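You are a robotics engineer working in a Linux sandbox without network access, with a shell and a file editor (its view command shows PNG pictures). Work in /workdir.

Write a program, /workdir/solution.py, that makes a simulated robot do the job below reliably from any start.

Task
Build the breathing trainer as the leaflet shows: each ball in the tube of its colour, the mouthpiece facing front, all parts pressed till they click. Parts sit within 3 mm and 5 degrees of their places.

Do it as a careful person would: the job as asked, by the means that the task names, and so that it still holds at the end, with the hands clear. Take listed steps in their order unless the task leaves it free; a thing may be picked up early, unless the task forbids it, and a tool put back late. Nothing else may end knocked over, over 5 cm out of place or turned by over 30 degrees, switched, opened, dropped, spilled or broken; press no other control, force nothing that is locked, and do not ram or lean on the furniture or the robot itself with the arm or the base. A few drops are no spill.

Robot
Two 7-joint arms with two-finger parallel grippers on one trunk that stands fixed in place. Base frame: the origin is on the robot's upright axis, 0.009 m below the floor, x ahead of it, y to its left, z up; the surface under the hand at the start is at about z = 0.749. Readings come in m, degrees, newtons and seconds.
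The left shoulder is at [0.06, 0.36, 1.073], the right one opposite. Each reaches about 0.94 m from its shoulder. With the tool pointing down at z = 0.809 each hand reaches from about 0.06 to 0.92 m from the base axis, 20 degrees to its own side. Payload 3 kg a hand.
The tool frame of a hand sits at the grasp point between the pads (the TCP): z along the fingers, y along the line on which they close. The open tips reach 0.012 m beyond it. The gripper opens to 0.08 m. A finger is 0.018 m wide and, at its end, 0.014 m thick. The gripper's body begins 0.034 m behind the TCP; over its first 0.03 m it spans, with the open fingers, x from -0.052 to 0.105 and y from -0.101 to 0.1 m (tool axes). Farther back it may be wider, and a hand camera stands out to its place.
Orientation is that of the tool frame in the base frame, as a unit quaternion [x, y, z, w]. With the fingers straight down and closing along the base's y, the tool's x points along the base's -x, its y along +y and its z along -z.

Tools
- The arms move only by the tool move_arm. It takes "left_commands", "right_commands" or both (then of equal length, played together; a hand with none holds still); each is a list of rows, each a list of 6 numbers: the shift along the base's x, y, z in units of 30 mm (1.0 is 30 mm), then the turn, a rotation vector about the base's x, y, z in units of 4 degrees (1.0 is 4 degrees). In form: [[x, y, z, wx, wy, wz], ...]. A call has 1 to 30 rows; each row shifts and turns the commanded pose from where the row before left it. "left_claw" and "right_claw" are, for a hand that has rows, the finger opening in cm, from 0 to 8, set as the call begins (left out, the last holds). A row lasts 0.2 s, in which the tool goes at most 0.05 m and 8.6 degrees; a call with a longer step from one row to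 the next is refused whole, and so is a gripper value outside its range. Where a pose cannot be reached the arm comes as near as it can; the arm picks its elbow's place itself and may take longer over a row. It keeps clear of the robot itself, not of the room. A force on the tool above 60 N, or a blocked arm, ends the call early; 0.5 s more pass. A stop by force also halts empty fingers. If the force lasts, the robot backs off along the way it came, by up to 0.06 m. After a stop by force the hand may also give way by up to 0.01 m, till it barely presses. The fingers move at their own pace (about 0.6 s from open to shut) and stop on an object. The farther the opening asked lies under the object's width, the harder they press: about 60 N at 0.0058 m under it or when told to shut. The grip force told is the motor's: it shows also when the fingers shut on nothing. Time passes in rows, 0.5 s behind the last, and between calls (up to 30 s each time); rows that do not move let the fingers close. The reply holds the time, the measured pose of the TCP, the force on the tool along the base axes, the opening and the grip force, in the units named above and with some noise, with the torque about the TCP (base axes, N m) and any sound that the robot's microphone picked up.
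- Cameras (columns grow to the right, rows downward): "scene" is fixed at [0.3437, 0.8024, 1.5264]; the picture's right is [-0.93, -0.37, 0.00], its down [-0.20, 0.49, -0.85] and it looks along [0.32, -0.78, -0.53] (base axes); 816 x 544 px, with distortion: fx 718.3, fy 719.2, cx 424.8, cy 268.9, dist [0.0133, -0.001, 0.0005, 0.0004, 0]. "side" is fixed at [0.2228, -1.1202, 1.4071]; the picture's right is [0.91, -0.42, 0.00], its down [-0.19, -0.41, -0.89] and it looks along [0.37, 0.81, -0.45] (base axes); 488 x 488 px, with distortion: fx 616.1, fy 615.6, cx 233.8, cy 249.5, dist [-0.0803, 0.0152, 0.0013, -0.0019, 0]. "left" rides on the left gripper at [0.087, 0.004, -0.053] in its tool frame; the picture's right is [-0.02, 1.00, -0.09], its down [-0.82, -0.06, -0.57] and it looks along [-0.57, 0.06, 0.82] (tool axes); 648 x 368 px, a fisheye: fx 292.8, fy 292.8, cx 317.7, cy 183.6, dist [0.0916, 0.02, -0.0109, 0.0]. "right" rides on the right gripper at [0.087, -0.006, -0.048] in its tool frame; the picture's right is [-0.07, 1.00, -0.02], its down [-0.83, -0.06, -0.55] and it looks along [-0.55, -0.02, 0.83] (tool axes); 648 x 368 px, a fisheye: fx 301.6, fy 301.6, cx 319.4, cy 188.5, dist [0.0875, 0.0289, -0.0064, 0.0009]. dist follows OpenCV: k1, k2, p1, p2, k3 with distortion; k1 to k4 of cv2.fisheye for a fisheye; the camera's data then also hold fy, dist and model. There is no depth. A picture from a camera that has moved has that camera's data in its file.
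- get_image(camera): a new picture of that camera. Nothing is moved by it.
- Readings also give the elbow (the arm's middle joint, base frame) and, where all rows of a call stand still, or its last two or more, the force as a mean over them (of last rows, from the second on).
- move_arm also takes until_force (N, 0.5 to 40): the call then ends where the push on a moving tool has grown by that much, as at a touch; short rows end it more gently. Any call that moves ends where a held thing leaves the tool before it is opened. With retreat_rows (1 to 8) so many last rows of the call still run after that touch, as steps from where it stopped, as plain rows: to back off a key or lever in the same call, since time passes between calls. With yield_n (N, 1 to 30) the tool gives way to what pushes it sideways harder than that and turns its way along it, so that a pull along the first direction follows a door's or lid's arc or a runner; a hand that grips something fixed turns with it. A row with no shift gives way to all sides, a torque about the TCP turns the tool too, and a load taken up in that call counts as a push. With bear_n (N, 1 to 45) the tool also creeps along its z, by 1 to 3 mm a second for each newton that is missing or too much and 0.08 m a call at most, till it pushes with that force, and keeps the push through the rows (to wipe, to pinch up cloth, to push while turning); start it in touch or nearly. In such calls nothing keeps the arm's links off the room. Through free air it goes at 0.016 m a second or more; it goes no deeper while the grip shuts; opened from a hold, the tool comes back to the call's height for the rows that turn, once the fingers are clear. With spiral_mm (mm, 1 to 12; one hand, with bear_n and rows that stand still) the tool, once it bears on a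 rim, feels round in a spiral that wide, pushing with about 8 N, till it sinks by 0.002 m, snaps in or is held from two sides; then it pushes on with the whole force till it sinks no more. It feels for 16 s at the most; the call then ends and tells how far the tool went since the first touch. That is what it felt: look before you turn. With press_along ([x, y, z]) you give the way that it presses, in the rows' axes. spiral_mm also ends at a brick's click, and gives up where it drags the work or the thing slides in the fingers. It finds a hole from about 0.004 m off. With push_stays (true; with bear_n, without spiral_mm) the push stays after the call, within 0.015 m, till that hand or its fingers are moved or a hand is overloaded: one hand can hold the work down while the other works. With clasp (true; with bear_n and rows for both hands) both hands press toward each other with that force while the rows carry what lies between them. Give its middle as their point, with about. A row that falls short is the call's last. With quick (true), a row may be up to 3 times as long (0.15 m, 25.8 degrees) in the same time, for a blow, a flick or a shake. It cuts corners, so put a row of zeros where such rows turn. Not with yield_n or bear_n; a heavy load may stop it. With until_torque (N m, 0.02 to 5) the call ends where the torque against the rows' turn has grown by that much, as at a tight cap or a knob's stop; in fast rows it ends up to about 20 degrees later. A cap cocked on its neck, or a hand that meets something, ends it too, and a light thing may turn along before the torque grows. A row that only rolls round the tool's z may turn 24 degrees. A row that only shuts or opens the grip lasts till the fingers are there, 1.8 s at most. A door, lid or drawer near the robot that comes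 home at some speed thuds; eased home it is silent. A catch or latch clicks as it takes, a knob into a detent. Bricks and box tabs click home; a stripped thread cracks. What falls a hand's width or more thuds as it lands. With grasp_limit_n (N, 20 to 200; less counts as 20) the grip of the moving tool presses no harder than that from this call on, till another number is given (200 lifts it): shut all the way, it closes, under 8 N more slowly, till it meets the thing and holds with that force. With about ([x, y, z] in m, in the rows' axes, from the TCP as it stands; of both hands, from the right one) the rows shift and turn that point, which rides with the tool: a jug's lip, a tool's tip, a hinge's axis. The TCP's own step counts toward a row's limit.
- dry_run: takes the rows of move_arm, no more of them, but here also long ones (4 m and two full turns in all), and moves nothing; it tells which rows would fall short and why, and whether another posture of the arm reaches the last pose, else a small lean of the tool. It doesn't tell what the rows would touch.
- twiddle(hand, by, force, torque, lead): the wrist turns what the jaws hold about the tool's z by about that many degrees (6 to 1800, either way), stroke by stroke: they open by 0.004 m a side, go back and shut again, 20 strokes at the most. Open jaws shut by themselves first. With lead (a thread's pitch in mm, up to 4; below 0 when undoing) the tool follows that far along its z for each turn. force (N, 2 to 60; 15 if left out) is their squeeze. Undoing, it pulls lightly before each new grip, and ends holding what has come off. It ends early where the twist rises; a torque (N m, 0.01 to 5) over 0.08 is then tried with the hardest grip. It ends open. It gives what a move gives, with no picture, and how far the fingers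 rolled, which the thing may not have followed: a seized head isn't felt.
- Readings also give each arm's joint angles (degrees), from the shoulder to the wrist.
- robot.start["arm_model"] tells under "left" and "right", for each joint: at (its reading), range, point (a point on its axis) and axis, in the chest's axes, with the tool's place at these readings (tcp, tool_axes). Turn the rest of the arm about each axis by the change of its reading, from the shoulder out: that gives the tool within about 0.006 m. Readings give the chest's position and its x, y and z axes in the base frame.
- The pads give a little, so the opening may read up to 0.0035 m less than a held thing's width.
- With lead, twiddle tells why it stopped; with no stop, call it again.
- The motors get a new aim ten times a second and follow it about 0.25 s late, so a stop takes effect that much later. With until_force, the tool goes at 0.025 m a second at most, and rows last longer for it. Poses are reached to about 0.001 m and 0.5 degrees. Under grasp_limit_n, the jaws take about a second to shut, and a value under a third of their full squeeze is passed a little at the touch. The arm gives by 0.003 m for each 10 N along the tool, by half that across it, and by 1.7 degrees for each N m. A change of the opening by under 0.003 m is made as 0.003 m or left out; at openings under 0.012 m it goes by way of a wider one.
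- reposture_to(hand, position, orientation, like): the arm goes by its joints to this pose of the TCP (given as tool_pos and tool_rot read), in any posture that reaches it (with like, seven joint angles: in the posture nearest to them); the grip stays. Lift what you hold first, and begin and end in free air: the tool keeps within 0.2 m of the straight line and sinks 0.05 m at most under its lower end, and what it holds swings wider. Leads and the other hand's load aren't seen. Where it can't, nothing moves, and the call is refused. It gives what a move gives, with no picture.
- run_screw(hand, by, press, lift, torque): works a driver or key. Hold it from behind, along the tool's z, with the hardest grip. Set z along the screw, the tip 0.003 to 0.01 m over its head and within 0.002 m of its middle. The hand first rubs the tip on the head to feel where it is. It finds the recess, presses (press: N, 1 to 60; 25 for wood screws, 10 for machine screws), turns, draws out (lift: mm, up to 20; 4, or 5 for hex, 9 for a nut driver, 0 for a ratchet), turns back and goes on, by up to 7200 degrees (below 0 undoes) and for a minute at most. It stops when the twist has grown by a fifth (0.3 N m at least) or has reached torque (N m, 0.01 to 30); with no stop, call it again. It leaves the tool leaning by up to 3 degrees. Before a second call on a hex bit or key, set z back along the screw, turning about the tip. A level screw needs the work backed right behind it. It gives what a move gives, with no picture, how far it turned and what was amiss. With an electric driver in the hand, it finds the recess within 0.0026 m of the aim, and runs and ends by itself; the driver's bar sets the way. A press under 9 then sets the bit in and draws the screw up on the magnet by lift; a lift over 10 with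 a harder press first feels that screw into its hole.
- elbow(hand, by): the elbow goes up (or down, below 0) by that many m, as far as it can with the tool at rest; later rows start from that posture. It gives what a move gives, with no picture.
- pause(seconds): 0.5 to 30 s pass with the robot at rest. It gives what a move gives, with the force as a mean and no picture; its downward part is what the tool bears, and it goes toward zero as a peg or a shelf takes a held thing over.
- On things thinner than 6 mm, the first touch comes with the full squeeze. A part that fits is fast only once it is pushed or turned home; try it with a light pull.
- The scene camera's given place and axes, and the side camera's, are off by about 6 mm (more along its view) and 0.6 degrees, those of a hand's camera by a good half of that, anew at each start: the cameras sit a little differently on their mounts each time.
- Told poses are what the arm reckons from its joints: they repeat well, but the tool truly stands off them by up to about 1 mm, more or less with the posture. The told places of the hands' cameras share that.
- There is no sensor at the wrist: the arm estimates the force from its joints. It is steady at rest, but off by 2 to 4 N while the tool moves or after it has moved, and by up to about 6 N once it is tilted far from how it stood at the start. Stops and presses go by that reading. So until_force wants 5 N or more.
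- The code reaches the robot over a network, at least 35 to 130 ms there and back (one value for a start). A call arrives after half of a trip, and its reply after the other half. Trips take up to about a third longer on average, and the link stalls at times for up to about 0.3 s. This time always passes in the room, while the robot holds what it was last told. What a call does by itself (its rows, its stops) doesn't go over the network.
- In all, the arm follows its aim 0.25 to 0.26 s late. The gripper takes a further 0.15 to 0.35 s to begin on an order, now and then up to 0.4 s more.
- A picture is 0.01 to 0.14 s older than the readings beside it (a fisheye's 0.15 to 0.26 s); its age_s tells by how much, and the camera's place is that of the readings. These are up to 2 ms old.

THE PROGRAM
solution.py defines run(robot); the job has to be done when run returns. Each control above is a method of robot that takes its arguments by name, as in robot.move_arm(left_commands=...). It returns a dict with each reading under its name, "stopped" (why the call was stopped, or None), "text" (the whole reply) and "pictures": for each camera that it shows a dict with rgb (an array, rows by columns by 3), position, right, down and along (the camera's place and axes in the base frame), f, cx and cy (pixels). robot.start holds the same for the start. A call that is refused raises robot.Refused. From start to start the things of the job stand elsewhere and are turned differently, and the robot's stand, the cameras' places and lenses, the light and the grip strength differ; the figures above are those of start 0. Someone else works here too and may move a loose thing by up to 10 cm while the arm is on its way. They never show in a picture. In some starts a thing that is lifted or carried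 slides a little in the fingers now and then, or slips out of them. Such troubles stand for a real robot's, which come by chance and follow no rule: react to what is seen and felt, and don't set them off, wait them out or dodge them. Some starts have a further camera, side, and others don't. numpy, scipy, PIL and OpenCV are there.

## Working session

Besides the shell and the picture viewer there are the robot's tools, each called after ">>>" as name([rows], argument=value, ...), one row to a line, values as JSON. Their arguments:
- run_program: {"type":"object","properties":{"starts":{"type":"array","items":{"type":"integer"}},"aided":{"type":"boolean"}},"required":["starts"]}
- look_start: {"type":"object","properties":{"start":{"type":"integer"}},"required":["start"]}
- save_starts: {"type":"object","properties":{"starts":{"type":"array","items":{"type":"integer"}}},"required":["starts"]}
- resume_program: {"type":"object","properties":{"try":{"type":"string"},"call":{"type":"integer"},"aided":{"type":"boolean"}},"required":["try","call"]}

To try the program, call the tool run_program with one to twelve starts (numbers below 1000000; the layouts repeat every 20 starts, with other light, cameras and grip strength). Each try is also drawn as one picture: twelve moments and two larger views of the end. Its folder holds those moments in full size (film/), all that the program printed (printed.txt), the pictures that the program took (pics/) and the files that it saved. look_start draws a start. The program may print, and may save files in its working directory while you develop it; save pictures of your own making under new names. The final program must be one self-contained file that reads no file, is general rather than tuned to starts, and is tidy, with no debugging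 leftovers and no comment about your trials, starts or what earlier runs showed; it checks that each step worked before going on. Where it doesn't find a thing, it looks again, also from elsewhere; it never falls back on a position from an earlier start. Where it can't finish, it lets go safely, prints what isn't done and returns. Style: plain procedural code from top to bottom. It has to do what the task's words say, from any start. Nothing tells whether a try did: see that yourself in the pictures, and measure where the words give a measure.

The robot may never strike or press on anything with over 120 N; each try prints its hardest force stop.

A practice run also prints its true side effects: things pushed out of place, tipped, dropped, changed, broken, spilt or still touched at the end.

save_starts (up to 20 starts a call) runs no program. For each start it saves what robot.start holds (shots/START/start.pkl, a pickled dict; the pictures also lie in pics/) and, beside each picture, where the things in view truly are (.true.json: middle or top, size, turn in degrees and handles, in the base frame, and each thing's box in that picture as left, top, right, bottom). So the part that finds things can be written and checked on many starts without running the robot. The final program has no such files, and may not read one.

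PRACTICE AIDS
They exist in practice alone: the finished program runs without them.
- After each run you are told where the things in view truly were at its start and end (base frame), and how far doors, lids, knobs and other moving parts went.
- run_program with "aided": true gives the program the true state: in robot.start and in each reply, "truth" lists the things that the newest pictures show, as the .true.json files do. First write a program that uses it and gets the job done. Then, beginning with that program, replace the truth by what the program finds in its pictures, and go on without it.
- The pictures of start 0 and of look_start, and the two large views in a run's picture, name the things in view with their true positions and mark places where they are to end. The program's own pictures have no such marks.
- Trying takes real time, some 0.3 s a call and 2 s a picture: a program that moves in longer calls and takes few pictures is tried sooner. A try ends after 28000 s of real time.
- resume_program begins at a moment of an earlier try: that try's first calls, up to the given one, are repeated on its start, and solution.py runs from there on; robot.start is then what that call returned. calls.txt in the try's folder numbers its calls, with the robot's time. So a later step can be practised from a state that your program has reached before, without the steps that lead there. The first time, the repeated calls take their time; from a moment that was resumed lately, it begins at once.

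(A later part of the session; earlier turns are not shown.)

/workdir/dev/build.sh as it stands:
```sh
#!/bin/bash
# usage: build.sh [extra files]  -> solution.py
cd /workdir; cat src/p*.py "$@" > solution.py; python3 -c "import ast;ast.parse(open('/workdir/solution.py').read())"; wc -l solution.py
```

View /workdir/runs/039_start50/film.png

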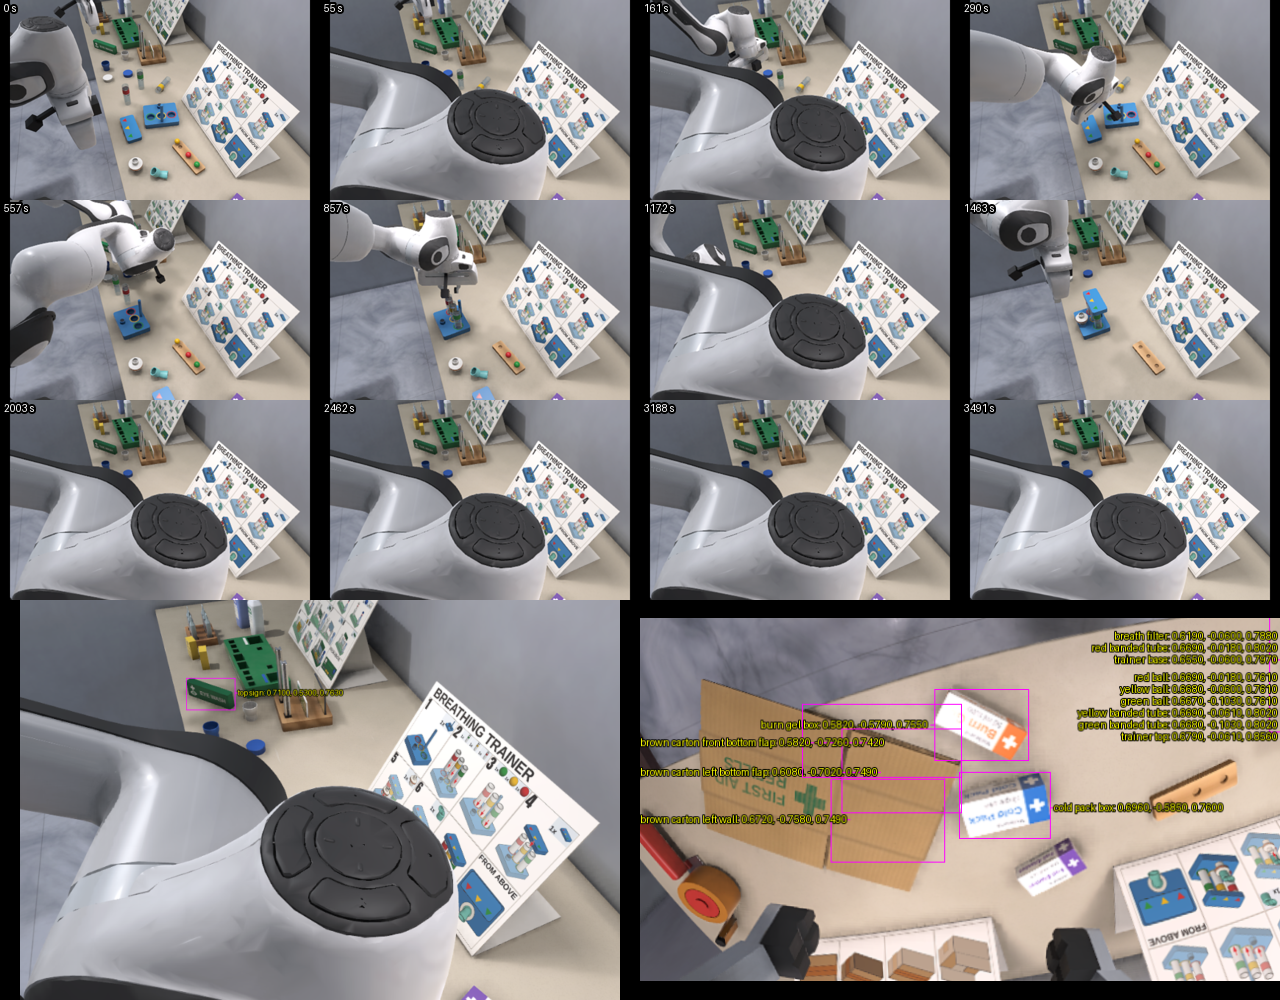

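View /workdir/runs/039_start54/film.png

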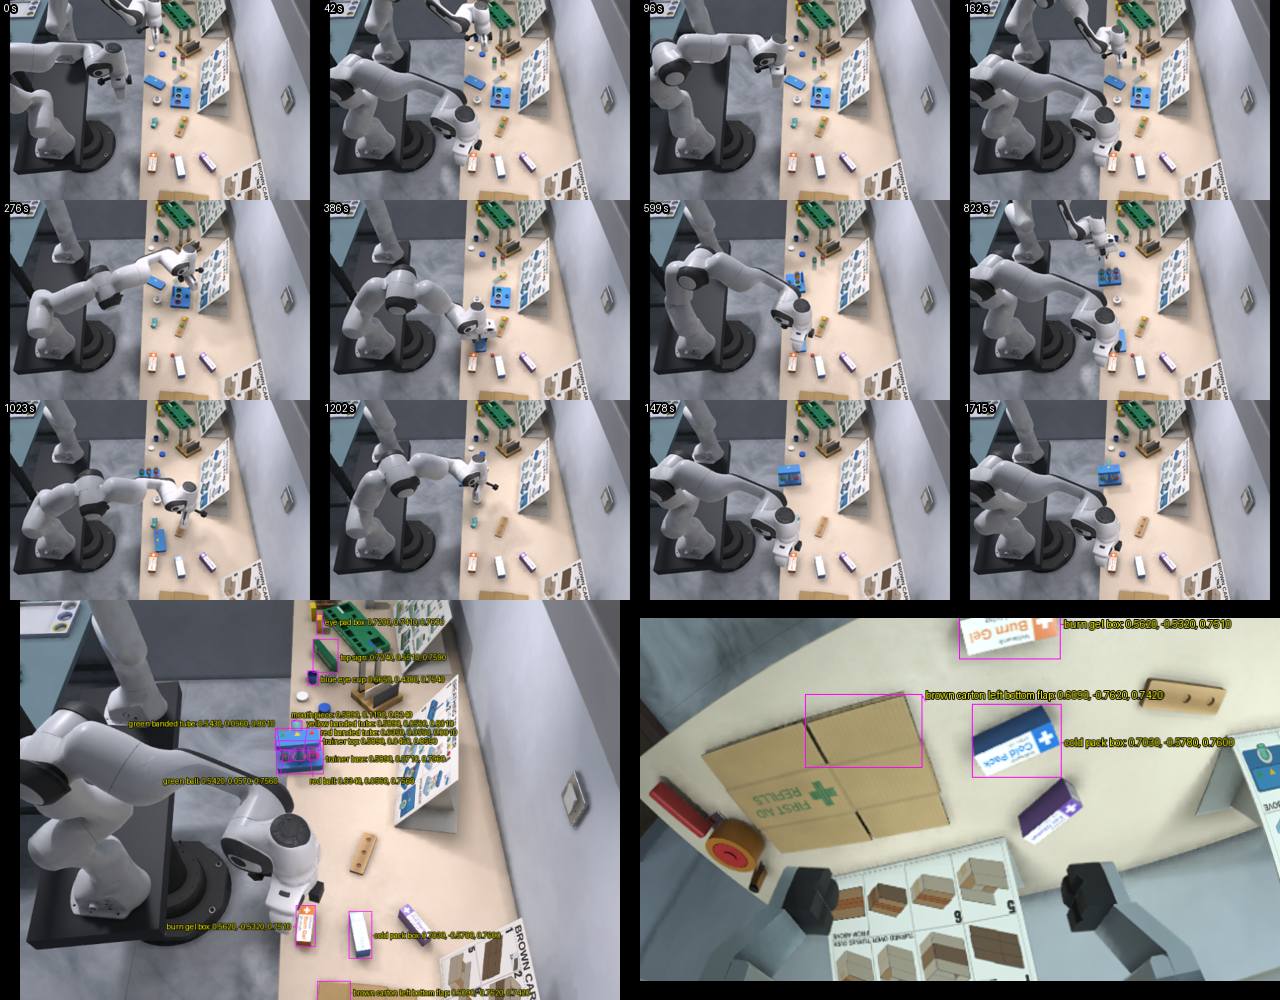

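View /workdir/runs/039_start57/film.png

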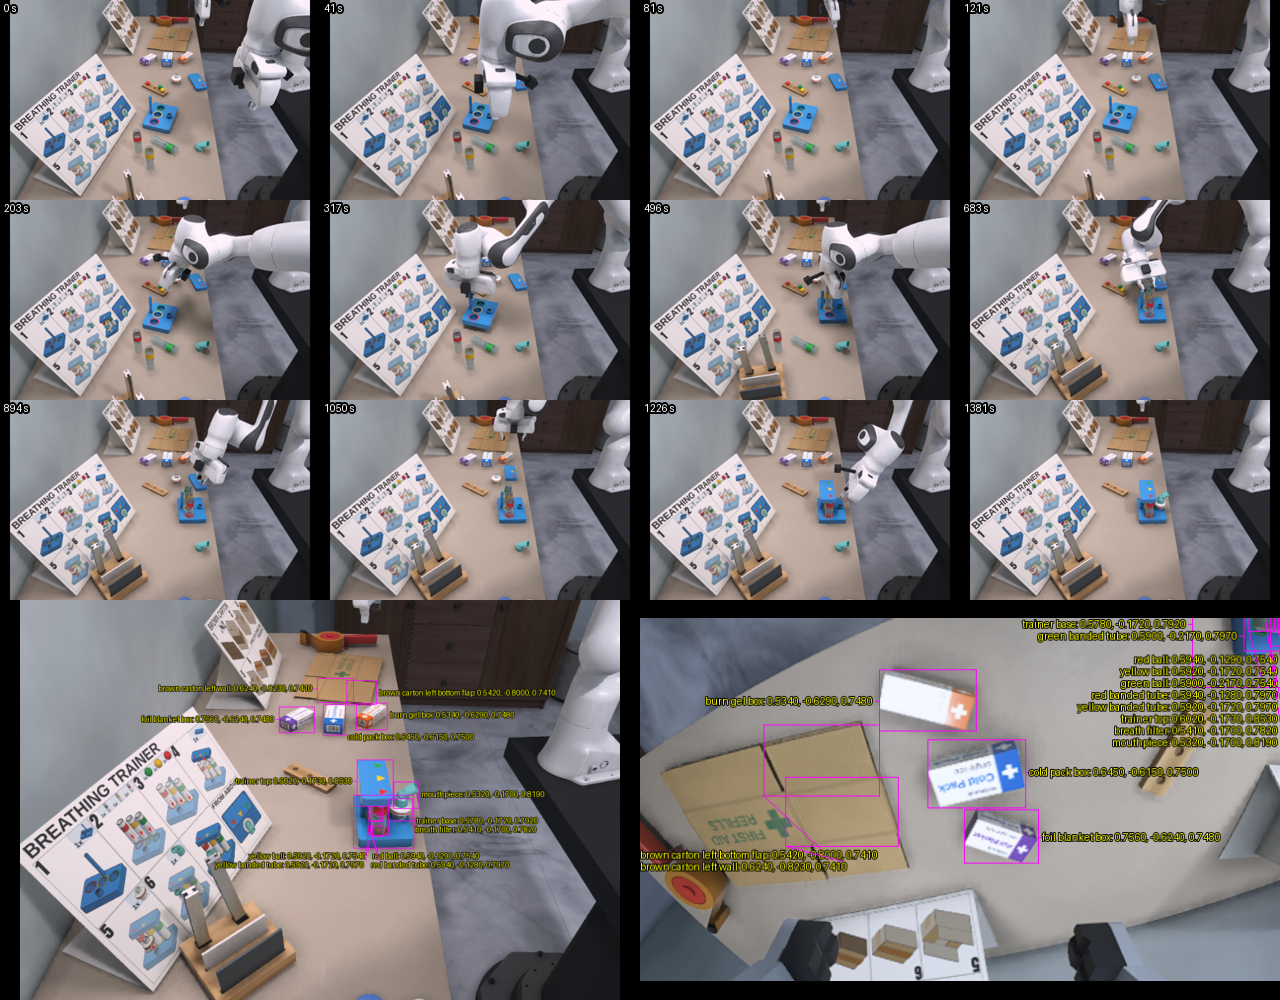

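```bash
cd /workdir && cat src/p5_room.py
```

```text
# ---------------------------------------------------------------- room for the hand

FINGER_BOXES = 6
FINGER_TIP = 0.012


def hand_boxes(job, hand, width):
    """Lower and upper corners of boxes that cover the hand, in its tool frame; the fingers come first."""
    inner = 500 * width
    finger = [((-9, inner, -10), (9, inner + 14, 1000 * FINGER_TIP)),
              ((-10, inner + 2, -24), (10, inner + 21, -10)),
              ((-11, inner + 2, -40), (11, inner + 27, -24))]
    finger += [((x0, -y1, z0), (x1, -y0, z1)) for (x0, y0, z0), (x1, y1, z1) in finger]
    lens = 1000 * job["lenses"][hand][:3, 3]
    body = [((-21, -102, -70), (21, 102, -37)),
            ((-31, -104, -110), (31, 104, -70)),
            ((-52, -20, -76), (-21, 20, -34)),
            (lens - (17, 16, 9), lens + (17, 16, 9)),
            (lens - (9, 16, 17), lens + (9, 16, 17)),
            ((21, -12, -100), (80, 12, -52)),
            ((-55, -55, -200), (55, 55, -110))]
    boxes = np.array(finger + body) / 1000
    return boxes[:, 0], boxes[:, 1]


def stereo_points(job, views):
    """Points on textured surfaces in the first picture's camera frame, from pictures a few centimetres apart."""
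    u, v = np.meshgrid(np.arange(-262, 262) / 250, np.arange(-154, 154) / 250)
    angle, eye = np.hypot(u, v), camera_pose(job, views[0])
    rays = np.dstack([u * np.sinc(angle / np.pi), v * np.sinc(angle / np.pi), np.cos(angle)])
    few_rays = cv2.resize(rays, None, fx=0.25, fy=0.25, interpolation=cv2.INTER_AREA)
    roots = [np.sqrt(view["rgb"].astype(np.float32) + 10) for view in views]
    details = [cv2.GaussianBlur(root, (0, 0), 0.8) - cv2.GaussianBlur(root, (0, 0), 2.5) for root in roots]

    def laid_on_rays(k, nearness):
        pixels = project(job, views[k], apply(eye, few_rays / nearness)).astype(np.float32)
        return cv2.remap(details[k], cv2.resize(pixels, None, fx=4, fy=4), None, cv2.INTER_LINEAR)

    def energy(image):
        return cv2.blur(image * image, (7, 7))[::2, ::2].sum(2)

    first, levels = laid_on_rays(0, 1.0), np.arange(0.05, 8.5, 0.07)
    costs = np.array([sum(energy(laid_on_rays(k, level) - first) for k in range(1, len(views))) for level in levels])
    best, least = costs.argmin(0), costs.min(0)
    rival = np.where(np.abs(np.arange(len(levels))[:, None, None] - best) > 3, costs, np.inf).min(0)
    own = (first[::2, ::2] ** 2).sum(2)
    sure = ((least < 0.8 * energy(first)) & (rival > 2 * least) & (best > 15) & (best < len(levels) - 1)
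            & (own > 0.7 * energy(first)) & (own > 8 * np.median(own)))
    before, here, after = (costs[(best[sure] + k,) + np.nonzero(sure)] for k in (-1, 0, 1))
    nearness = levels[best[sure]] + 0.035 * (before - after) / (before - 2 * here + after + 1e-9)
    return rays[::2, ::2][sure] / nearness[:, None]


def thinned(points, spacing):
    return points[np.unique(np.round(points / spacing), axis=0, return_index=True)[1]]


def obstacles(job, *but):
    """Points on the clutter and on the parts that are not in a hand."""
    but += tuple(hold["name"] for hold in job["held"].values())
    return np.vstack([job["clutter"]] + [apply(pose, job["models"][name]["skin"])
                                         for name, pose in job["poses"].items() if name not in but])


def lowest_point(boxes, tools):
    low, high = boxes
    upward = tools[:, 2, :3]
    return tools[:, 2, 3] + (upward @ (low + high).T - np.abs(upward) @ (high - low).T).min(1) / 2


def clearance(boxes, tools, points, enough=0.03):
    """For each tool pose, the least gap between points and boxes that ride on the tool."""
    low, high = boxes
    middle, half = (low.min(0) + high.max(0)) / 2, (high.max(0) - low.min(0)) / 2 + enough
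    gaps = np.full(len(tools), enough)
    for k, tool in enumerate(tools):
        local = unapply(tool, points)
        for axis in (2, 0, 1):
            local = local[np.abs(local[:, axis] - middle[axis]) < half[axis]]
        beyond = np.maximum(low.T[..., None] - local.T[:, None], local.T[:, None] - high.T[..., None])
        gaps[k] = (np.linalg.norm(np.maximum(beyond, 0), axis=0) + np.minimum(beyond.max(0), 0)).min(initial=enough)
    return gaps


def forearm_line(job, hand, joints):
    """For each posture, the middles of balls that cover wrist and forearm; the two join in a bulge at one side."""
    tools, axes, places = forward(job["arms"][hand], joints)
    forearm = np.linspace(places[:, 4], places[:, 3], 6)[:4]
    return np.array([tools[:, :3, 3] - 0.21 * tools[:, :3, 2], *forearm, *(forearm[:2] - 0.04 * SIDE[hand] * axes[:, 5])])


def arm_clearance(job, hand, joints, points):
    """For each posture, the least gap that wrist and forearm leave to points and to the bench."""
    line = forearm_line(job, hand, joints)
    gaps = cKDTree(points).query(line, eps=0.05, distance_upper_bound=0.13)[0]
    return np.minimum(gaps, line[..., 2] - job["bench"]).min(0) - 0.085


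# ---------------------------------------------------------------- moving about

def hand_points(job, hand, width):
    low, high = hand_boxes(job, hand, width)
    lattices = [np.meshgrid(*(np.linspace(a, b, int((b - a) / (0.005 if k < FINGER_BOXES else 0.014)) + 2)
                              for a, b in zip(low[k], high[k]))) for k in range(len(low))]
    return np.vstack([np.stack(lattice, -1).reshape(-1, 3) for lattice in lattices])


def arm_points(job, hand):
    """Points on a hand, its wrist and its forearm as they stand."""
    balls = forearm_line(job, hand, joint_angles(job, hand)[None]) + thinned(sphere(0.075, 0), 0.03)
    return np.vstack([apply(tool_pose(job, hand), hand_points(job, hand, opening(job, hand))), balls.reshape(-1, 3)])


def height_map(job, floor, radius):
    """For each cell, the top of what stands within a radius of it, or a floor."""
    points, heights = obstacles(job), np.full(GRID.shape[:2], floor)
    np.maximum.at(heights, cell_of(points), points[:, 2])
    return cv2.dilate(heights, cv2.getStructuringElement(cv2.MORPH_ELLIPSE, [2 * round(radius / CELL) + 1] * 2))


def free_heights(job, hand, tools, floor):
    """For tool poses, the height from which hand, load and forearm pass over what is under them, and over a floor."""
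    body = [thinned(hand_points(job, hand, opening(job, hand)), 0.01), thinned(sphere(0.075, -0.21), 0.02)]
    if hand in job["held"]:
        hold = job["held"][hand]
        body.append(thinned(apply(hold["pose"], job["models"][hold["name"]]["skin"]), 0.007))
    body, heights = np.vstack(body), height_map(job, floor, 0.02)
    placed = (apply(tool, body) for tool in tools)
    for_hand = 0.02 + np.array([np.max(heights[cell_of(points)] - points[:, 2]) for points in placed])
    joints, strain = inverse(job, hand, tools)
    line = forearm_line(job, hand, joints)
    for_arm = np.max(height_map(job, job["bench"], 0.07)[cell_of(line)] - line[..., 2], 0)
    for_arm += 0.08 + 0.05 * ramp(lean_of(tools), 10, 45)  # a leaning wrist sinks when the elbow drifts
    return tools[:, 2, 3] + np.maximum(for_hand, np.where(np.isfinite(strain), for_arm, -np.inf))


def cheapest_cells(costs, first, last):
    """The cheapest chain of neighbouring cells between two cells of a grid."""
    total = np.full(costs.shape, np.inf)
    total[last] = 0.0
    steps = np.hypot(*np.mgrid[-1:2, -1:2])
    for _ in range(2 * sum(costs.shape)):
        total = np.minimum(total, costs + ndimage.grey_erosion(total, structure=-steps, mode="constant", cval=np.inf))
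    chain, padded = [first], np.pad(total, 1, constant_values=np.inf)
    while chain[-1] != last:
        row, column = chain[-1]
        down, right = divmod((padded[row:row + 3, column:column + 3] + steps + 9e9 * (steps == 0)).argmin(), 3)
        chain.append((row + down - 1, column + right - 1))
    return tuple(np.array(chain).T)


def overhead(job, hand, tool, height):
    """A reachable pose at a height over a tool pose, drawn in as far as needed, and its joint angles."""
    inward = -unit(shoulder_to_wrist(job["arms"][hand], tool) * [1, 1, 0])
    tools = np.array([shifted(tool, UP * max(0.0, height - tool[2, 3]) + inward * pull)
                      for pull in (0.0, 0.01, 0.025, -0.025, 0.05, -0.05, 0.1)])
    joints, strain = inverse(job, hand, tools)
    k = np.isfinite(strain).argmax()
    return tools[k], joints[k]


def way_to(job, hand, goal):
    """Poses that lead to above a goal, clear of the other arm. A load goes low, and round things rather than over."""
    start, loaded = tool_pose(job, hand), hand in job["held"]
    ends = inverse(job, hand, [start, goal])[0]
    line = np.linspace(*ends, int(np.abs((ends[1] - ends[0]) / [1.7, 2.5, 2.5, 2.5, 6, 6, 7]).max()) + 2)
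    line = forward(job["arms"][hand], line)[0]
    line[0], line[-1] = start, goal
    aside = np.cross(UP, goal[:3, 3] - start[:3, 3])
    floor = job["bench"] + 0.12 * (not loaded and np.linalg.norm(aside) > 0.1)
    other = thinned(arm_points(job, OTHER[hand]), 0.02)
    for spread in (0, 9):
        offsets = 0.02 * np.arange(-spread, spread + 1)
        tools = np.vstack([shifted(line, offset * unit(aside)) for offset in offsets])
        needed = free_heights(job, hand, tools, floor)
        near_ends = [end[2, 3] - (3 if loaded else 1) * np.linalg.norm((tools - end)[:, :2, 3], axis=1)
                     for end in (start, goal)]
        tools[:, 2, 3] = np.max([needed] + near_ends, 0, initial=0 if loaded else min(start[2, 3], goal[2, 3]))
        joints, strain = inverse(job, hand, tools)
        gaps = np.minimum(clearance(hand_boxes(job, hand, opening(job, hand)), tools, other),
                          arm_clearance(job, hand, joints, other))
        costs = np.minimum(strain, 50) + 50 * ramp(gaps, 0.02, -0.01) + 40 * (needed - needed.min())
        if loaded:
            costs += 10 * ramp(within_bench(job, tools[:, :3, 3]), 0.04, -0.02)
        chain = cheapest_cells(costs.reshape(len(offsets), -1), (spread, 0), (spread, len(line) - 1))
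        way = tools.reshape(len(offsets), -1, 4, 4)[chain]
        if costs.max() < (1.5 if loaded else 12):
            break
    way[:, 2, 3] = ndimage.grey_closing(ndimage.maximum_filter1d(way[:, 2, 3], 3), 5)
    return list(way)


def steer(job, hand, goal, **options):
    """Goes straight to a pose and takes out what is left of the error."""
    for _ in range(3):
        if not move(job, hand, [goal], **options):
            raise Setback("the %s hand was stopped on its way" % hand)
        tool = tool_pose(job, hand)
        if np.linalg.norm(tool[:3, 3] - goal[:3, 3]) < 0.0015 and np.abs(tool - goal).max() < 0.015:
            return
    raise Setback("the %s hand falls short of a pose" % hand)


def reposture(job, hand, tool, joints):
    call(job, "reposture_to", hand=hand, position=tool[:3, 3].tolist(), like=joints.tolist(),
         orientation=Rotation.from_matrix(tool[:3, :3]).as_quat().tolist())


def follow(job, hand, way, goal):
    """Goes along a way, and from its end gently down to a goal."""
    way = way + [shifted(goal, min(0.02, way[-1][2, 3] - goal[2, 3]) * UP)]
    if not move(job, hand, way, 0.022 if hand in job["held"] else 0.04):
        raise Setback("the %s hand was stopped on its way" % hand)
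    steer(job, hand, goal, until_force=12)


def travel(job, hand, goal):
    """Takes a hand to a pose, past whatever stands between."""
    way = way_to(job, hand, goal)
    if not in_reach(job, hand, way + [goal]):
        move(job, hand, [overhead(job, hand, way[0], job["bench"] + 0.34)[0]])
        reposture(job, hand, *overhead(job, hand, goal, job["bench"] + 0.34))
        way = way[-1:]
    follow(job, hand, way, goal)


def park(job, hand):
    """Takes a hand out of the way, and its arm back to the usual posture."""
    place = frame(tool_rotation(25 * SIDE[hand]), (0.56, 0.6 * SIDE[hand], job["bench"] + 0.33))
    if np.abs(tool_pose(job, hand) - place).max() > 0.02:
        travel(job, hand, place)
        joints = inverse(job, hand, place)[0][0]
        if np.abs(joint_angles(job, hand) - joints).max() > 35:
            reposture(job, hand, place, joints)
            steer(job, hand, place)
```

```bash
cd /workdir && cat src/p7_plan.py
```

```text
# ---------------------------------------------------------------- choosing grasps

ANY_TURN = range(0, 360, 15)
# Where a part can be gripped: place and width (mm), the hand's turns about the part's z, and a cost.
HANDLES = {
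    "base": [((0, POST_Y, 94), 12.0, (off, 180 + off), abs(off) / 40) for off in range(-75, 91, 15)]
    + [((0, PORT_Y, 40), 21.8, ANY_TURN, 4.0)],
    "top": [((x, 0, 12), 58.0, (0, 180), abs(x) / 25) for x in (0, -20, 20, -42, 42)],
    "tube": [((0, 0, z), 29.0, ANY_TURN, 0.0) for z in (92, 75, 52, 30)],
    "ball": [((0, 0, 4), 21.0, ANY_TURN, 0.0)],
    "filter": [((0, 0, 25), 48.0, ANY_TURN, 0.0), ((0, 0, 49), 22.0, ANY_TURN, 0.5), ((0, 0, 2), 28.6, ANY_TURN, 1.0)],
    "mouthpiece": [(apply(SPOUT, (0, 0, 18)), 27.0, (90, 270), 0.0)]
    + [((0, 0, 8), 28.6, ANY_TURN, 0.3), ((0, 0, 2), 28.6, ANY_TURN, 1.6)]
    + [((0, y, z), 28.6, (90, 270), (z - 16) / 5 + abs(y) / 10) for y in (0, -3) for z in (16, 18, 20, 22, 24, 26)],
}
PLAY = 0.011  # how much wider than a part the fingers open
HOVER = 0.06


def grasps_of(job, name):
    """A part's grasps in its frame. Those of one family differ only by a turn about a round part's axis.

    Only firm ones can push a part home: held by its spout, the mouthpiece cocks and jams."""
    model, rows = job["models"][name], []
    for k, (place, width, turns, cost) in enumerate(HANDLES[model["type"]]):
        place, width = np.array(place) * job["scale"] / 1000, width * job["scale"] / 1000
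        pitches = range(-50, 51, 10) if model["type"] in ("ball", "base") else range(-170, 181, 10)
        tools = np.array([frame(tool_rotation(yaw, pitch), place) for pitch in pitches for yaw in turns])
        low, high = hand_boxes(job, "left", width + 0.004)
        free = ((clearance((low[:FINGER_BOXES], high[:FINGER_BOXES]), tools, model["skin"], 0.004) > 0)
                & (clearance((low[FINGER_BOXES:], high[FINGER_BOXES:]), tools, model["skin"], 0.004) > 0.003))
        rows += [(tools[i], width, cost, 1000 * k + (i // len(turns) if model["round"] else i), abs(place[1]) < 0.005)
                 for i in np.nonzero(free)[0]]
    return dict(zip(("tool", "width", "cost", "family", "firm"), map(np.array, zip(*rows))))


def above_floor(job, name, pose, tools, widths):
    """Raises tool poses till the fingertips clear what a part rests on. Gives them and how far each rose."""
    floor = pose[2, 3] - 0.0062 * job["scale"] if "ball" in name else job["bench"] + 0.0015
    slopes = np.abs(tools[:, 2, :3])
    tips = tools[:, 2, 3] - slopes[:, 0] * 0.009 - slopes[:, 1] * (widths / 2 + 0.02) - slopes[:, 2] * FINGER_TIP
    rise = np.maximum(0.0, floor - tips)
    return shifted(tools, rise[:, None] * UP), rise


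def pose_costs(job, hand, tools, widths, ways_in, points):
    """What tool poses cost in strain, lean and tightness, also along ways in; inf where they can't be taken."""
    costs = np.full(len(tools), np.inf)
    if len(tools):
        points = points[np.linalg.norm(points - tools[:, :3, 3].mean(0), axis=1) < 0.45]
    for width in np.unique(widths):
        low, high = hand_boxes(job, hand, width)
        low[FINGER_BOXES:] -= 0.003
        high[FINGER_BOXES:] += 0.003
        gaps = lowest_point((low[FINGER_BOXES:], high[FINGER_BOXES:]), tools) - job["bench"]
        able = np.nonzero((widths == width) & (lean_of(tools) < 72) & (gaps > 0))[0]
        joints, strain = inverse(job, hand, tools[able])
        costs[able] = strain + (lean_of(tools[able]) / 45) ** 2
        able, joints = able[np.isfinite(strain)], joints[np.isfinite(strain)]
        if not len(able):
            continue
        gaps[able] = np.minimum(gaps[able], arm_clearance(job, hand, joints, points))
        near = points[cKDTree(tools[able, :2, 3]).query(points[:, :2])[0] < 0.22]
        for offset in [np.zeros(3)] + [share * way for way in ways_in for share in (0.3, 0.65, 1.0)]:
            gaps[able] = np.minimum(gaps[able], clearance((low, high), shifted(tools, offset)[able], near, 0.016))
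            costs[able[gaps[able] < 0.0003]] = np.inf
            able = able[np.isfinite(costs[able])]
        for way in ways_in:
            costs[able] += 0.2 * inverse(job, hand, shifted(tools, way)[able])[1]
        costs[able] += 2 * ramp(gaps[able], 0.016, 0) ** 2
    return costs


def finger_ends(tools, widths):
    """Where the two fingers end, opened for parts of some widths."""
    aside = tools[..., :3, 1] * (np.asarray(widths)[..., None] / 2 + 0.013)
    return np.array([tools[..., :3, 3] + FINGER_TIP * tools[..., :3, 2] + side * aside for side in (1, -1)])


def pick_costs(job, hand, name, grasps):
    """The tool poses that take a part where it is, and their costs; places where the fingers failed cost more."""
    pose = job["poses"][name]
    tools, rise = above_floor(job, name, pose, pose @ grasps["tool"], grasps["width"])
    slant = np.degrees(np.arcsin(np.minimum(1, np.abs(tools[:, 2, 1]))))
    costs = np.where((rise < 0.0095) & (slant < 40), grasps["cost"] + (slant / 15) ** 2, np.inf)
    able = np.isfinite(costs)
    doubtful = clutter_near(job, name, 0.03)  # stereo smears round a part's outline
    costs[able] += pose_costs(job, hand, tools[able], grasps["width"][able] + PLAY, [-HOVER * tools[able, :3, 2], 0.05 * UP],
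                              obstacles(dict(job, clutter=job["clutter"][~doubtful]), name))
    ends = finger_ends(tools, grasps["width"])
    tips = np.vstack([ends - back * tools[:, :3, 2] for back in (0.012, 0.03)])
    costs += 0.2 * cKDTree(job["clutter"][doubtful]).query_ball_point(tips, 0.012, return_length=True).sum(0)
    for miss in job["misses"]:
        costs += 1.5 * ((np.linalg.norm((ends - miss)[..., :2], axis=2) < 0.015) & (ends[..., 2] < miss[2] + 0.001)).sum(0)
    return tools, costs


def place_costs(job, hand, name, goal, grasps, able):
    """What it costs to set a part at a goal and let go, with each of the grasps that are able."""
    tools = above_floor(job, name, goal, goal @ grasps["tool"], grasps["width"])[0][able]
    costs = np.where(able, grasps["cost"], np.inf)
    costs[able] += pose_costs(job, hand, tools, grasps["width"][able] + 0.005,
                              [-0.05 * tools[:, :3, 2], 0.06 * UP], obstacles(job, name))
    return costs


def meeting(job, giver, give, take, places):
    """The cheapest pose, at one of some places, of a part that one hand gives by a grasp and the other takes."""
    across = unit((take[:3, 2] - give[:3, 2]) * SIDE[giver])
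    downward = unit(take[:3, 2] + give[:3, 2] + 1e-4 * np.cross(across, give[:3, 1]))
    level = np.array([np.cross(downward, across), across, -downward])
    angles = np.array(list(product(range(0, 360, 30), (0, -25, 25), (0, -30, 30))))
    rotations = Rotation.from_euler("yxz", angles, degrees=True).as_matrix() @ level
    poses = np.reshape([frame(rotation, place - rotation @ give[:3, 3]) for rotation in rotations for place in places],
                       (-1, 4, 4))
    costs = 2 * ramp(within_bench(job, poses[:, :3, 3]), 0.08, -0.02) + 6 * ((poses @ give)[:, 2, 3] - job["bench"] - 0.26)
    stands = [(giver, give), (OTHER[giver], take)]
    stands += [(hand, grasp @ frame(position=-HOVER * UP)) for hand, grasp in stands]
    points = thinned(obstacles(job), 0.01)
    for hand, grasp in stands:
        tools = poses @ grasp
        costs[(lean_of(tools) > 100) | (lowest_point(hand_boxes(job, hand, 0.08), tools) < job["bench"] + 0.03)] = np.inf
        able = np.isfinite(costs)
        joints, strain = inverse(job, hand, tools[able])
        strain[arm_clearance(job, hand, joints, points) < 0.02] = np.inf
        costs[able] += 0.5 * strain + (lean_of(tools[able]) / 180) ** 2
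    for k in np.argsort(costs)[:min(200, np.isfinite(costs).sum())]:
        if all(clearance(hand_boxes(job, hand, 0.08), [poses[k] @ grasp], points)[0] > 0.025 for hand, grasp in stands):
            return costs[k], poses[k]
    return np.inf, None


def hand_gaps(job, giver, give, given, takes, taken):
    """For poses of the taking hand, its least gap to the giving one, with their fingers open or shut on these widths."""
    points = apply(give, np.vstack([hand_points(job, giver, given + play) for play in (0.0, PLAY)]))
    return np.min([clearance(hand_boxes(job, OTHER[giver], taken + play), takes, points, 0.02) for play in (0.0, PLAY)], 0)


def plan_handover(job, giver, give, width, grasps, costs, tries):
    """How the other hand best takes over, given what its grasps cost: cost, grasp's index and part's pose."""
    apart = angle_between(grasps["tool"][:, :3, 2], give[:3, 2])
    costs = np.where(apart > 75, costs + ramp(apart, 110, 75), np.inf)
    for taken in np.unique(grasps["width"]):
        able = np.isfinite(costs) & (grasps["width"] == taken)
        gaps = hand_gaps(job, giver, give, width, grasps["tool"][able], taken)
        costs[able] += np.where(gaps > 0.003, 1.5 * ramp(gaps, 0.02, 0) ** 2, np.inf)
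    best = (np.inf, None, None)
    places = [(x, y, job["bench"] + 0.26) for x, y in ((0.6, 0.0), (0.6, 0.12), (0.6, -0.12), (0.66, 0.0))]
    for k in np.argsort(costs)[:tries]:
        if costs[k] + 0.3 < best[0]:
            cost, pose = meeting(job, giver, give, grasps["tool"][k], places)
            best = cheapest(best, (cost + costs[k], k, pose))
    return best


def least_by_family(grasps, costs):
    least = np.full(grasps["family"].max() + 1, np.inf)
    np.minimum.at(least, grasps["family"], costs)
    return least[grasps["family"]]


def plan_route(job, name, goals, may_hand_over, firmly=False):
    """The cheapest way to pick a part up so that it can be set at one of some goals (cost and pose), or None."""
    grasps, best = grasps_of(job, name), {"cost": np.inf}
    goals, usable = sorted(goals, key=lambda goal: goal[0]), grasps["firm"] | (not firmly)
    picks = {hand: pick_costs(job, hand, name, grasps) for hand in HANDS}

    def route(cost, hand, k, onward=None):
        grasp = np.linalg.inv(job["poses"][name]) @ picks[hand][0][k]
        found = {"cost": cost, "hand": hand, "grasp": grasp, "width": grasps["width"][k], "onward": onward}
        return found if cost < best["cost"] else best

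    for goal_cost, goal in goals:
        for hand, (_, costs) in picks.items():
            able = usable & (goal_cost + least_by_family(grasps, costs) < best["cost"])
            costs = goal_cost + costs + least_by_family(grasps, place_costs(job, hand, name, goal, grasps, able))
            best = route(costs.min(), hand, costs.argmin())
    for hand, (tools, costs) in picks.items() if may_hand_over and goals else []:
        if costs.min() + 3 < best["cost"]:
            onward = least_by_family(grasps, np.min([cost + place_costs(job, OTHER[hand], name, goal, grasps, usable)
                                                     for cost, goal in goals[:8]], 0))
            for k in np.argsort(costs)[:40]:
                if costs[k] + onward.min() + 3.5 < best["cost"]:
                    give = np.linalg.inv(job["poses"][name]) @ tools[k]
                    cost = plan_handover(job, hand, give, grasps["width"][k], grasps, onward, 4)[0]
                    best = route(costs[k] + cost + 2.5, hand, k, (grasps, onward))
    return best if np.isfinite(best["cost"]) else None


def placing(job, hand, goals):
    """The cheapest of some goals for what a hand holds, as it sits in the fingers: cost and tool pose."""
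    hold, best = job["held"][hand], (np.inf, None)
    name, model = hold["name"], job["models"][hold["name"]]
    grasp = np.linalg.inv(hold["pose"])
    tools = np.array([frame(turn(UP, yaw)) @ grasp for yaw in (range(0, 360, 10) if model["round"] else [0])])
    grasps = {"tool": tools, "width": np.full(len(tools), hold["width"]), "cost": 0.0}
    for goal_cost, goal in sorted(goals, key=lambda goal: goal[0]):
        if goal_cost < best[0]:
            placed, rise = above_floor(job, name, goal, goal @ tools, grasps["width"])
            costs = goal_cost + place_costs(job, hand, name, goal, grasps, rise < 0.008) + 200 * rise
            best = cheapest(best, (costs.min(), placed[costs.argmin()]))
    return best


def fingertip_pose(job, spots, width, points, pitches, yaws=ANY_TURN, ways=()):
    """The cheapest way to set the fingertips' lowest edge on one of some spots: cost, hand and tool pose."""
    tools = np.array([frame(tool_rotation(yaw, pitch), spot) @ frame(position=(-0.009 * np.sign(pitch), 0, -FINGER_TIP))
                      for spot in spots for yaw in yaws for pitch in pitches])
    best = (np.inf, None, None)
    for hand in HANDS:
        costs = pose_costs(job, hand, tools, np.full(len(tools), width), [0.04 * UP, *ways], points)
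        costs += np.linalg.norm(tool_pose(job, hand)[:3, 3] - spots[0])
        best = cheapest(best, (costs.min(), hand, tools[costs.argmin()]))
    return best
```

```bash
cd /workdir && cat src/p8_handle.py
```

```text
# ---------------------------------------------------------------- handling

HARDEST_PRESS = 53.0


def still_holds(job, hand):
    return hand in job["held"] and opening(job, hand) > 0.6 * job["held"][hand]["width"]


def grip(job, hand, name, width):
    """Shuts the fingers on a part and checks that they stop at its width."""
    set_fingers(job, hand, 0.0, grasp_limit_n=30 if "ball" in name else 200)
    call(job, "pause", seconds=0.5)
    if not -0.0055 < opening(job, hand) - width < 0.004:
        set_fingers(job, hand, max(width, opening(job, hand)) + PLAY)
        back_off(job, hand)
        raise Setback("the fingers did not get the %s" % name)


def take_hold(job, hand, name):
    """Notes that a hand has a part; the fingers have centred it."""
    pose = np.linalg.inv(tool_pose(job, hand)) @ job["poses"][name]
    edges = apply(pose, job["models"][name]["at"])
    across = edges[(np.abs(edges[:, [0, 2]]) < 0.01).all(1), 1]
    pose[1, 3] -= (across.min(initial=0) + across.max(initial=0)) / 2
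    job["clicked"] = False
    job["held"] = {hand: {"name": name, "pose": pose, "width": opening(job, hand), "lay": job["poses"][name]}}


def back_off(job, hand, distance=0.05):
    """Draws the fingers back along their length."""
    steer(job, hand, tool_pose(job, hand) @ frame(position=-distance * UP), pace=0.01)


def let_go(job, hand, play=0.007):
    job["held"].pop(hand, None)
    set_fingers(job, hand, opening(job, hand) + play)
    call(job, "pause", seconds=0.5)
    back_off(job, hand)


def slid_pose(job, hand, views):
    """The agreement and pose that a held part has at best if it slid or swivelled in the fingers.

    Strokes that a pose takes out of sight count as missed."""
    hold, tool, found = job["held"][hand], tool_pose(job, hand), []
    expected = strokes_shown(job, hold["name"], tool @ hold["pose"], views) + 1
    slides = np.array(list(product(np.arange(-8, 9), [0], np.arange(-8, 9)))) * 0.003
    for tilt in range(-40, 41, 8):
        guesses = tool @ frame(turn(EY, tilt)) @ shifted([hold["pose"]] * len(slides), slides)
        scores = paint_score(job, hold["name"], guesses, views) - 3 * np.linalg.norm(slides, axis=1)
        for guess, freedom in product(guesses[np.argsort(-scores)[:2]], [2.0] if tilt else [2.0, 0.02]):
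            spread = (0.001, 0.0001, 0.001, 0.02, freedom, 0.1 * freedom)
            pose, agreed = fit(job, hold["name"], guess, views, tool, spread, (9, 6, 4, 2))
            shown = min(1.0, strokes_shown(job, hold["name"], pose, views) / expected)
            found.append((agreed * shown - 0.015 * freedom, pose))
    return best_first(found)[0]


def measure_hold(job, hand, views):
    """Measures how a part sits in the fingers; one picture must be clear about a change. Tells of a likely slide."""
    if not still_holds(job, hand):
        raise Setback("a part left the fingers")
    hold, tool = job["held"][hand], tool_pose(job, hand)
    name, corners = hold["name"], job["models"][hold["name"]]["corners"]
    if "ball" in name:
        return False
    pose, agreed = fit(job, name, tool @ hold["pose"], views, tool, [0.0001] * 3 + [0.02] * 3, (3, 2))
    rival, slid = slid_pose(job, hand, views)
    far = np.linalg.norm(apply(slid, corners) - apply(pose, corners), axis=1).max() > 0.004
    proven = rival > max(agreed + 0.03, 0.3) if len(views) > 1 else far and rival > agreed + 0.25
    job["poses"][name] = slid if proven else pose
    hold["pose"] = np.linalg.inv(tool) @ job["poses"][name]
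    return far and rival > agreed + 0.1


def check_hold(job, hand, doubt):
    """Looks at what a hand holds; in doubt, also from the side with the other hand. Gives the pictures."""
    views = [take_picture(job, hand)]
    if measure_hold(job, hand, views) or doubt:
        middle = middle_of(job, job["held"][hand]["name"])
        views += peek(job, OTHER[hand], middle, unit(middle - camera_pose(job, views[0])[:3, 3]))
        measure_hold(job, hand, views)
    return views


def pick(job, name, route, views):
    """Takes a part up, after a last look from just above it."""
    hand, width = route["hand"], route["width"]
    park(job, OTHER[hand])
    set_fingers(job, hand, width + PLAY)
    travel(job, hand, job["poses"][name] @ route["grasp"] @ frame(position=-HOVER * UP))
    view = take_picture(job, hand)
    pose = fit_on_bench(job, name, job["poses"][name], views + [view], (4, 2))[0]
    if fit_on_bench(job, name, pose, [view], (3, 2))[1] < 0.3:
        raise Setback("the %s is no longer where it was" % name)
    set_pose(job, name, pose)
    tool = above_floor(job, name, pose, (pose @ route["grasp"])[None], width)[0][0]
    if move(job, hand, [tool @ frame(position=-0.025 * UP)], until_force=8):
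        move(job, hand, [tool], until_force=8)
    leeway = min(0.004 + 0.0015 * len(job["misses"]), 0.011)
    job["misses"].extend(finger_ends(tool_pose(job, hand), width))
    if np.linalg.norm((tool_pose(job, hand) - tool)[:3, 3]) > leeway:
        back_off(job, hand)
        raise Setback("the fingers met something on their way to the %s" % name)
    grip(job, hand, name, width)
    job["misses"].clear()
    take_hold(job, hand, name)
    steer(job, hand, shifted(tool, 0.025 * UP), pace=0.008)
    measure_hold(job, hand, [take_picture(job, hand)])


def hand_over(job, giver, grasps, costs):
    """Passes a part, low over a free place, to the other hand, which takes it by a grasp that suits its seat."""
    hold, taker = job["held"][giver], OTHER[giver]
    name, give = hold["name"], np.linalg.inv(hold["pose"])
    cost, k, pose = plan_handover(job, giver, give, hold["width"], grasps, costs, 20)
    if not np.isfinite(cost):
        raise Setback("the %s can't be passed on as it is held" % name)
    grasp, width = grasps["tool"][k], grasps["width"][k]
    places = [spot + height * UP for _, spot in free_spots(job, obstacles(job), 0.04, 4, (0.66, 0.0, job["bench"]))
              for height in (0.08, 0.13, 0.19, 0.26)]
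    pose = cheapest((cost + 1.0, pose), meeting(job, giver, give, grasp, places))[1]
    travel(job, giver, pose @ give)
    set_fingers(job, taker, width + PLAY)
    travel(job, taker, pose @ grasp @ frame(position=-HOVER * UP))
    measure_hold(job, giver, [take_picture(job, hand) for hand in HANDS])
    tools = [job["poses"][name] @ grasp @ frame(position=-back * UP) for back in (0.0, 0.002, 0.004)]
    free = hand_gaps(job, giver, tool_pose(job, giver), hold["width"], tools, width) > 0.0005
    if not free.any():
        raise Setback("the %s has slid too far to be passed on" % name)
    tool = tools[free.argmax()]
    steer(job, taker, tool @ frame(position=-0.03 * UP), until_force=10)
    steer(job, taker, tool, until_force=10)
    grip(job, taker, name, width)
    take_hold(job, taker, name)
    job["held"][taker]["lay"] = hold["lay"]
    let_go(job, giver, PLAY)
    park(job, giver)


def get_hold(job, name, route, views):
    """Picks a part up and, if the route says so, passes it on. Gives the hand that holds it then."""
    pick(job, name, route, views)
    if route["onward"]:
        hand_over(job, route["hand"], *route["onward"])
    return next(iter(job["held"]))


def spare_places(job, name, lay, keep_free):
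    """Goals (cost and pose) at which a part can wait in easy reach, upright or as it lay."""
    model, goals = job["models"][name], []
    front = heading(job["poses"]["base"][:3, 0]) if job["fitted"] else -90.0
    points = np.vstack([obstacles(job, name), keep_free])
    for extra, rotation in [(0.0, np.eye(3))] + [(1.0, lay[:3, :3])] * bool(lay[2, 2] < 0.9):
        radius = np.linalg.norm(((model["corners"] - model["middle"]) @ rotation.T)[:, :2], axis=1).max()
        for cost, spot in free_spots(job, points, radius, 4, lay[:3, 3]):
            for yaw in [0] if model["round"] and not extra else range(-180, 180, 30):
                goals.append((cost + extra + abs(yaw) / 90 * (not extra),
                              resting(job, name, turn(UP, front + yaw) @ rotation, spot)))
    return goals


def feel_down(job, hand, goal):
    """Goes slowly toward a pose till the tool meets something. Tells whether it did."""
    job["idle"] = np.array(job["reading"][hand + "_ft_force"])
    return not move(job, hand, [goal], pace=0.002, until_force=6)


def put_down(job, hand, goals):
    """Sets what a hand holds on the bench, by touch."""
    for first in (True, False):
        cost, tool = placing(job, hand, goals)
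        if not np.isfinite(cost):
            raise Setback("there is no place to put the %s down" % job["held"][hand]["name"])
        if first or np.abs(shifted(tool, 0.03 * UP) - tool_pose(job, hand)).max() > 0.025:
            travel(job, hand, shifted(tool, 0.03 * UP))
        if first:
            measure_hold(job, hand, [take_picture(job, hand)])
    feel_down(job, hand, shifted(tool, -0.005 * UP))
    let_go(job, hand)


def touch(job, hand, tool, width, beyond):
    """Lowers the fingertips to a pose and beyond till they meet something. Tells whether they did."""
    park(job, OTHER[hand])
    set_fingers(job, hand, width)
    travel(job, hand, shifted(tool, 0.02 * UP))
    return feel_down(job, hand, shifted(tool, -beyond * UP))


def nudge(job, hand, step, twist=(0.0, 0.0, 0.0), count=1):
    """Shifts and turns the pose that the arm aims at, which lies beyond a pressing tool. Tells whether it went."""
    rows = [(np.append(step / 0.03, np.divide(twist, 4.0)) / count).tolist()] * count
    return not call(job, "move_arm", **{hand + "_commands": rows})["stopped"]


def press(job, hand, limit, lowest, spin=0.0):
    """Pushes straight down till a little past a click, or to a force or a height; turns by spin; then eases off.

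    The arm bends under the push, so its sideways force and its turn are taken out as it goes."""
    start, aimed, turned = tool_pose(job, hand), np.zeros(3), np.zeros(3)
    tool, force = start, force_on(job, hand)
    while tool[2, 3] > lowest and force[2] < limit and aimed[2] > -0.06:
        step = 0.00015 * force + 0.3 * (start - tool)[:3, 3]
        step[2] = -np.clip((limit - force[2]) / 5000, 0.001, 0.002)
        twist = 0.7 * twist_between(tool, start)
        if not nudge(job, hand, step, twist):
            return
        aimed, turned, tool, force = aimed + step, turned + twist, tool_pose(job, hand), force_on(job, hand)
        if job["clicked"] and not spin:
            limit = min(limit, force[2] + 3)
    if not spin or nudge(job, hand, np.zeros(3), spin * UP, 12):
        nudge(job, hand, (tool - start)[:3, 3] - aimed, twist_between(start, tool) - turned, 6)


def grip_in_place(job, name, goal):
    """Grips a part of the trainer by a grasp that also suits a goal. Gives the hand."""
    route = plan_route(job, name, [(0.0, goal)], False, name != "base")
    if not route or touch(job, route["hand"], job["poses"][name] @ route["grasp"], route["width"] + PLAY, 0.0):
        raise Setback("there is no room to grip the %s" % name)
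    grip(job, route["hand"], name, route["width"])
    return route["hand"]


def room_to_slide(job, name, way, points):
    """The least gap, seen from above, that a part keeps to points when it slides along a way."""
    skin, others = apply(job["poses"][name], job["models"][name]["skin"]), cKDTree(points[:, :2])
    return min(others.query((skin + share * way)[:, :2])[0].min() for share in (0.35, 0.7, 1.0))


def plan_drag(job, name):
    """How a fingertip best slides a flat part toward the arms: cost, hand, tool pose and way."""
    points, middle, best = obstacles(job, name), middle_of(job, name), (np.inf, None, None, None)
    height = apply(job["poses"][name], job["models"][name]["skin"])[:, 2].max()
    for length, bearing in product((0.13, 0.09, 0.05), range(90, 271, 15)) if name == "top" else []:
        way = length * turn(UP, bearing) @ EX
        room = room_to_slide(job, name, way, points)
        extra = 30 * max(0.72, reach_to(job, middle + way)) + 4 * ramp(room, 0.04, 0)
        if room > 0.005 and within_bench(job, middle + way) > 0.03 and extra < best[0]:
            spots = [middle + ahead * unit(way) for ahead in (0.014, 0.03, 0.045)]
            spots = [np.append(spot[:2], height) for spot in spots if gap_to(job, name, spot) < -0.007]
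            cost, hand, tool = fingertip_pose(job, spots, 0.01, points, range(-60, 61, 15), ways=[way])
            best = cheapest(best, (cost + extra, hand, tool, way))
    return best


def drag(job, name):
    """Slides a flat part toward the arms under a fingertip. Tells whether there was a way to."""
    cost, hand, tool, way = plan_drag(job, name)
    if not np.isfinite(cost):
        return False
    if touch(job, hand, tool, 0.01, 0.006):
        move(job, hand, [shifted(tool_pose(job, hand), way)], pace=0.005, bear_n=7, press_along=[0, 0, -1])
        job["poses"][name] = shifted(job["poses"][name], way)
    steer(job, hand, shifted(tool_pose(job, hand), 0.04 * UP))
    return True


def slide_trainer(job, name):
    """Slides the trainer along the bench to where it leaves the way to a part free. Tells whether there is such a place."""
    base, grasps, best = job["poses"]["base"], grasps_of(job, name), (np.inf, None)
    for x, y in product((0.6, 0.65, 0.7), np.linspace(-0.18, 0.18, 7)):
        way, moved = np.array([x, y, base[2, 3]]) - base[:3, 3], dict(job, poses=dict(job["poses"]))
        if np.linalg.norm(way) > 0.04 and room_to_slide(job, "base", way, obstacles(job, "base", *job["fitted"])) > 0.012:
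            set_pose(moved, "base", shifted(base, way))
            cost = min(plan_drag(moved, name)[0], *(pick_costs(moved, hand, name, grasps)[1].min() for hand in HANDS))
            best = cheapest(best, (cost + 8 * np.hypot(x - 0.65, y), way))
    if not np.isfinite(best[0]):
        return False
    locate(job, "base")
    handle = "filter" if "filter" in job["fitted"] else "base"
    hand = grip_in_place(job, handle, job["poses"][handle])
    start = tool_pose(job, hand)
    move(job, hand, [shifted(start, best[1])], pace=0.005, until_force=15)
    set_pose(job, "base", shifted(job["poses"]["base"], (tool_pose(job, hand) - start)[:3, 3] * [1, 1, 0]))
    let_go(job, hand)
    locate(job, "base")
    return True


def relocate(job, name, goals, views, may_hand_over=False):
    """Carries a part to one of some goals on the bench. Tells whether there was a way to."""
    route = plan_route(job, name, goals, may_hand_over)
    if route:
        put_down(job, get_hold(job, name, route, views), goals)
    return bool(route)


def stand_up(job, name, views):
    """Sets a lying part upright on a free place between the arms. Tells whether there was a way to."""
    goals = spare_places(job, name, frame(position=(0.6, 0.0, job["bench"])), work_area(job, job["poses"]["base"]))
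    return job["poses"][name][2, 2] < 0.9 and "ball" not in name and relocate(job, name, goals, views, True)


def move_aside(job, name, keep_free):
    """Brings a loose part to a free place in easy reach. Tells whether there was a way to."""
    views = locate(job, name)
    return relocate(job, name, spare_places(job, name, job["poses"][name], keep_free), views) or drag(job, name)


def work_area(job, base):
    """Points on the bench under and round a base, where the hands need room."""
    x, y = np.meshgrid(np.arange(-0.1, 0.101, 0.01), np.arange(-0.14, 0.081, 0.01))
    return apply(base, np.stack([x.ravel(), y.ravel(), 0 * x.ravel()], 1) * job["scale"])


def note_loss(job, name):
    """Guesses where a part is that left the hand: in its seat if it was over it, else on the bench."""
    pose, model = job["poses"][name], job["models"][name]
    if name != "base" and np.linalg.norm((seat_of(job, name)[0] - pose)[:2, 3]) < 0.012:
        set_fitted(job, job["fitted"], [name])
    else:
        rest = max(model["rests"], key=lambda rest: rest @ pose[2, :3])
        set_pose(job, name, resting(job, name, swing(pose[:3, :3] @ rest, UP) @ pose[:3, :3], middle_of(job, name)))


def free_hands(job):
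    """Lifts the hands off the work and sets down what one still holds."""
    call(job, "pause", seconds=1.0)
    for hand in sorted(HANDS, key=lambda hand: hand in job["held"]):
        if hand in job["held"] and (job["clicked"] or not still_holds(job, hand)):
            hold = job["held"].pop(hand)
            set_fingers(job, hand, hold["width"] + 0.007)
            note_loss(job, hold["name"])
        if hand in job["held"]:
            hold = job["held"][hand]
            move(job, hand, [shifted(tool_pose(job, hand), 0.02 * UP)], pace=0.01)
            keep_free = work_area(job, job["poses"]["base"])[:0 if hold["name"] == "base" else None]
            goals = spare_places(job, hold["name"], hold["lay"], keep_free) + [(6.0, hold["lay"])]
            put_down(job, hand, [(cost + 1.5 * job["dice"].random(), goal) for cost, goal in goals])
        elif tool_pose(job, hand)[2, 3] < job["bench"] + 0.3:
            if job["reading"][hand + "_grasp_force"] > 5:
                set_fingers(job, hand, opening(job, hand) + 0.007)
            move(job, hand, [tool_pose(job, hand) @ frame(position=-0.03 * UP)], pace=0.01)
        park(job, hand)
```

```bash
cd /workdir && dev/build.sh dev/harness.py && cp -r src dev/src_037 && df -h . | tail -1
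```

```text
2312 solution.py
/dev/vda        252G   12G   70G  15% /
```

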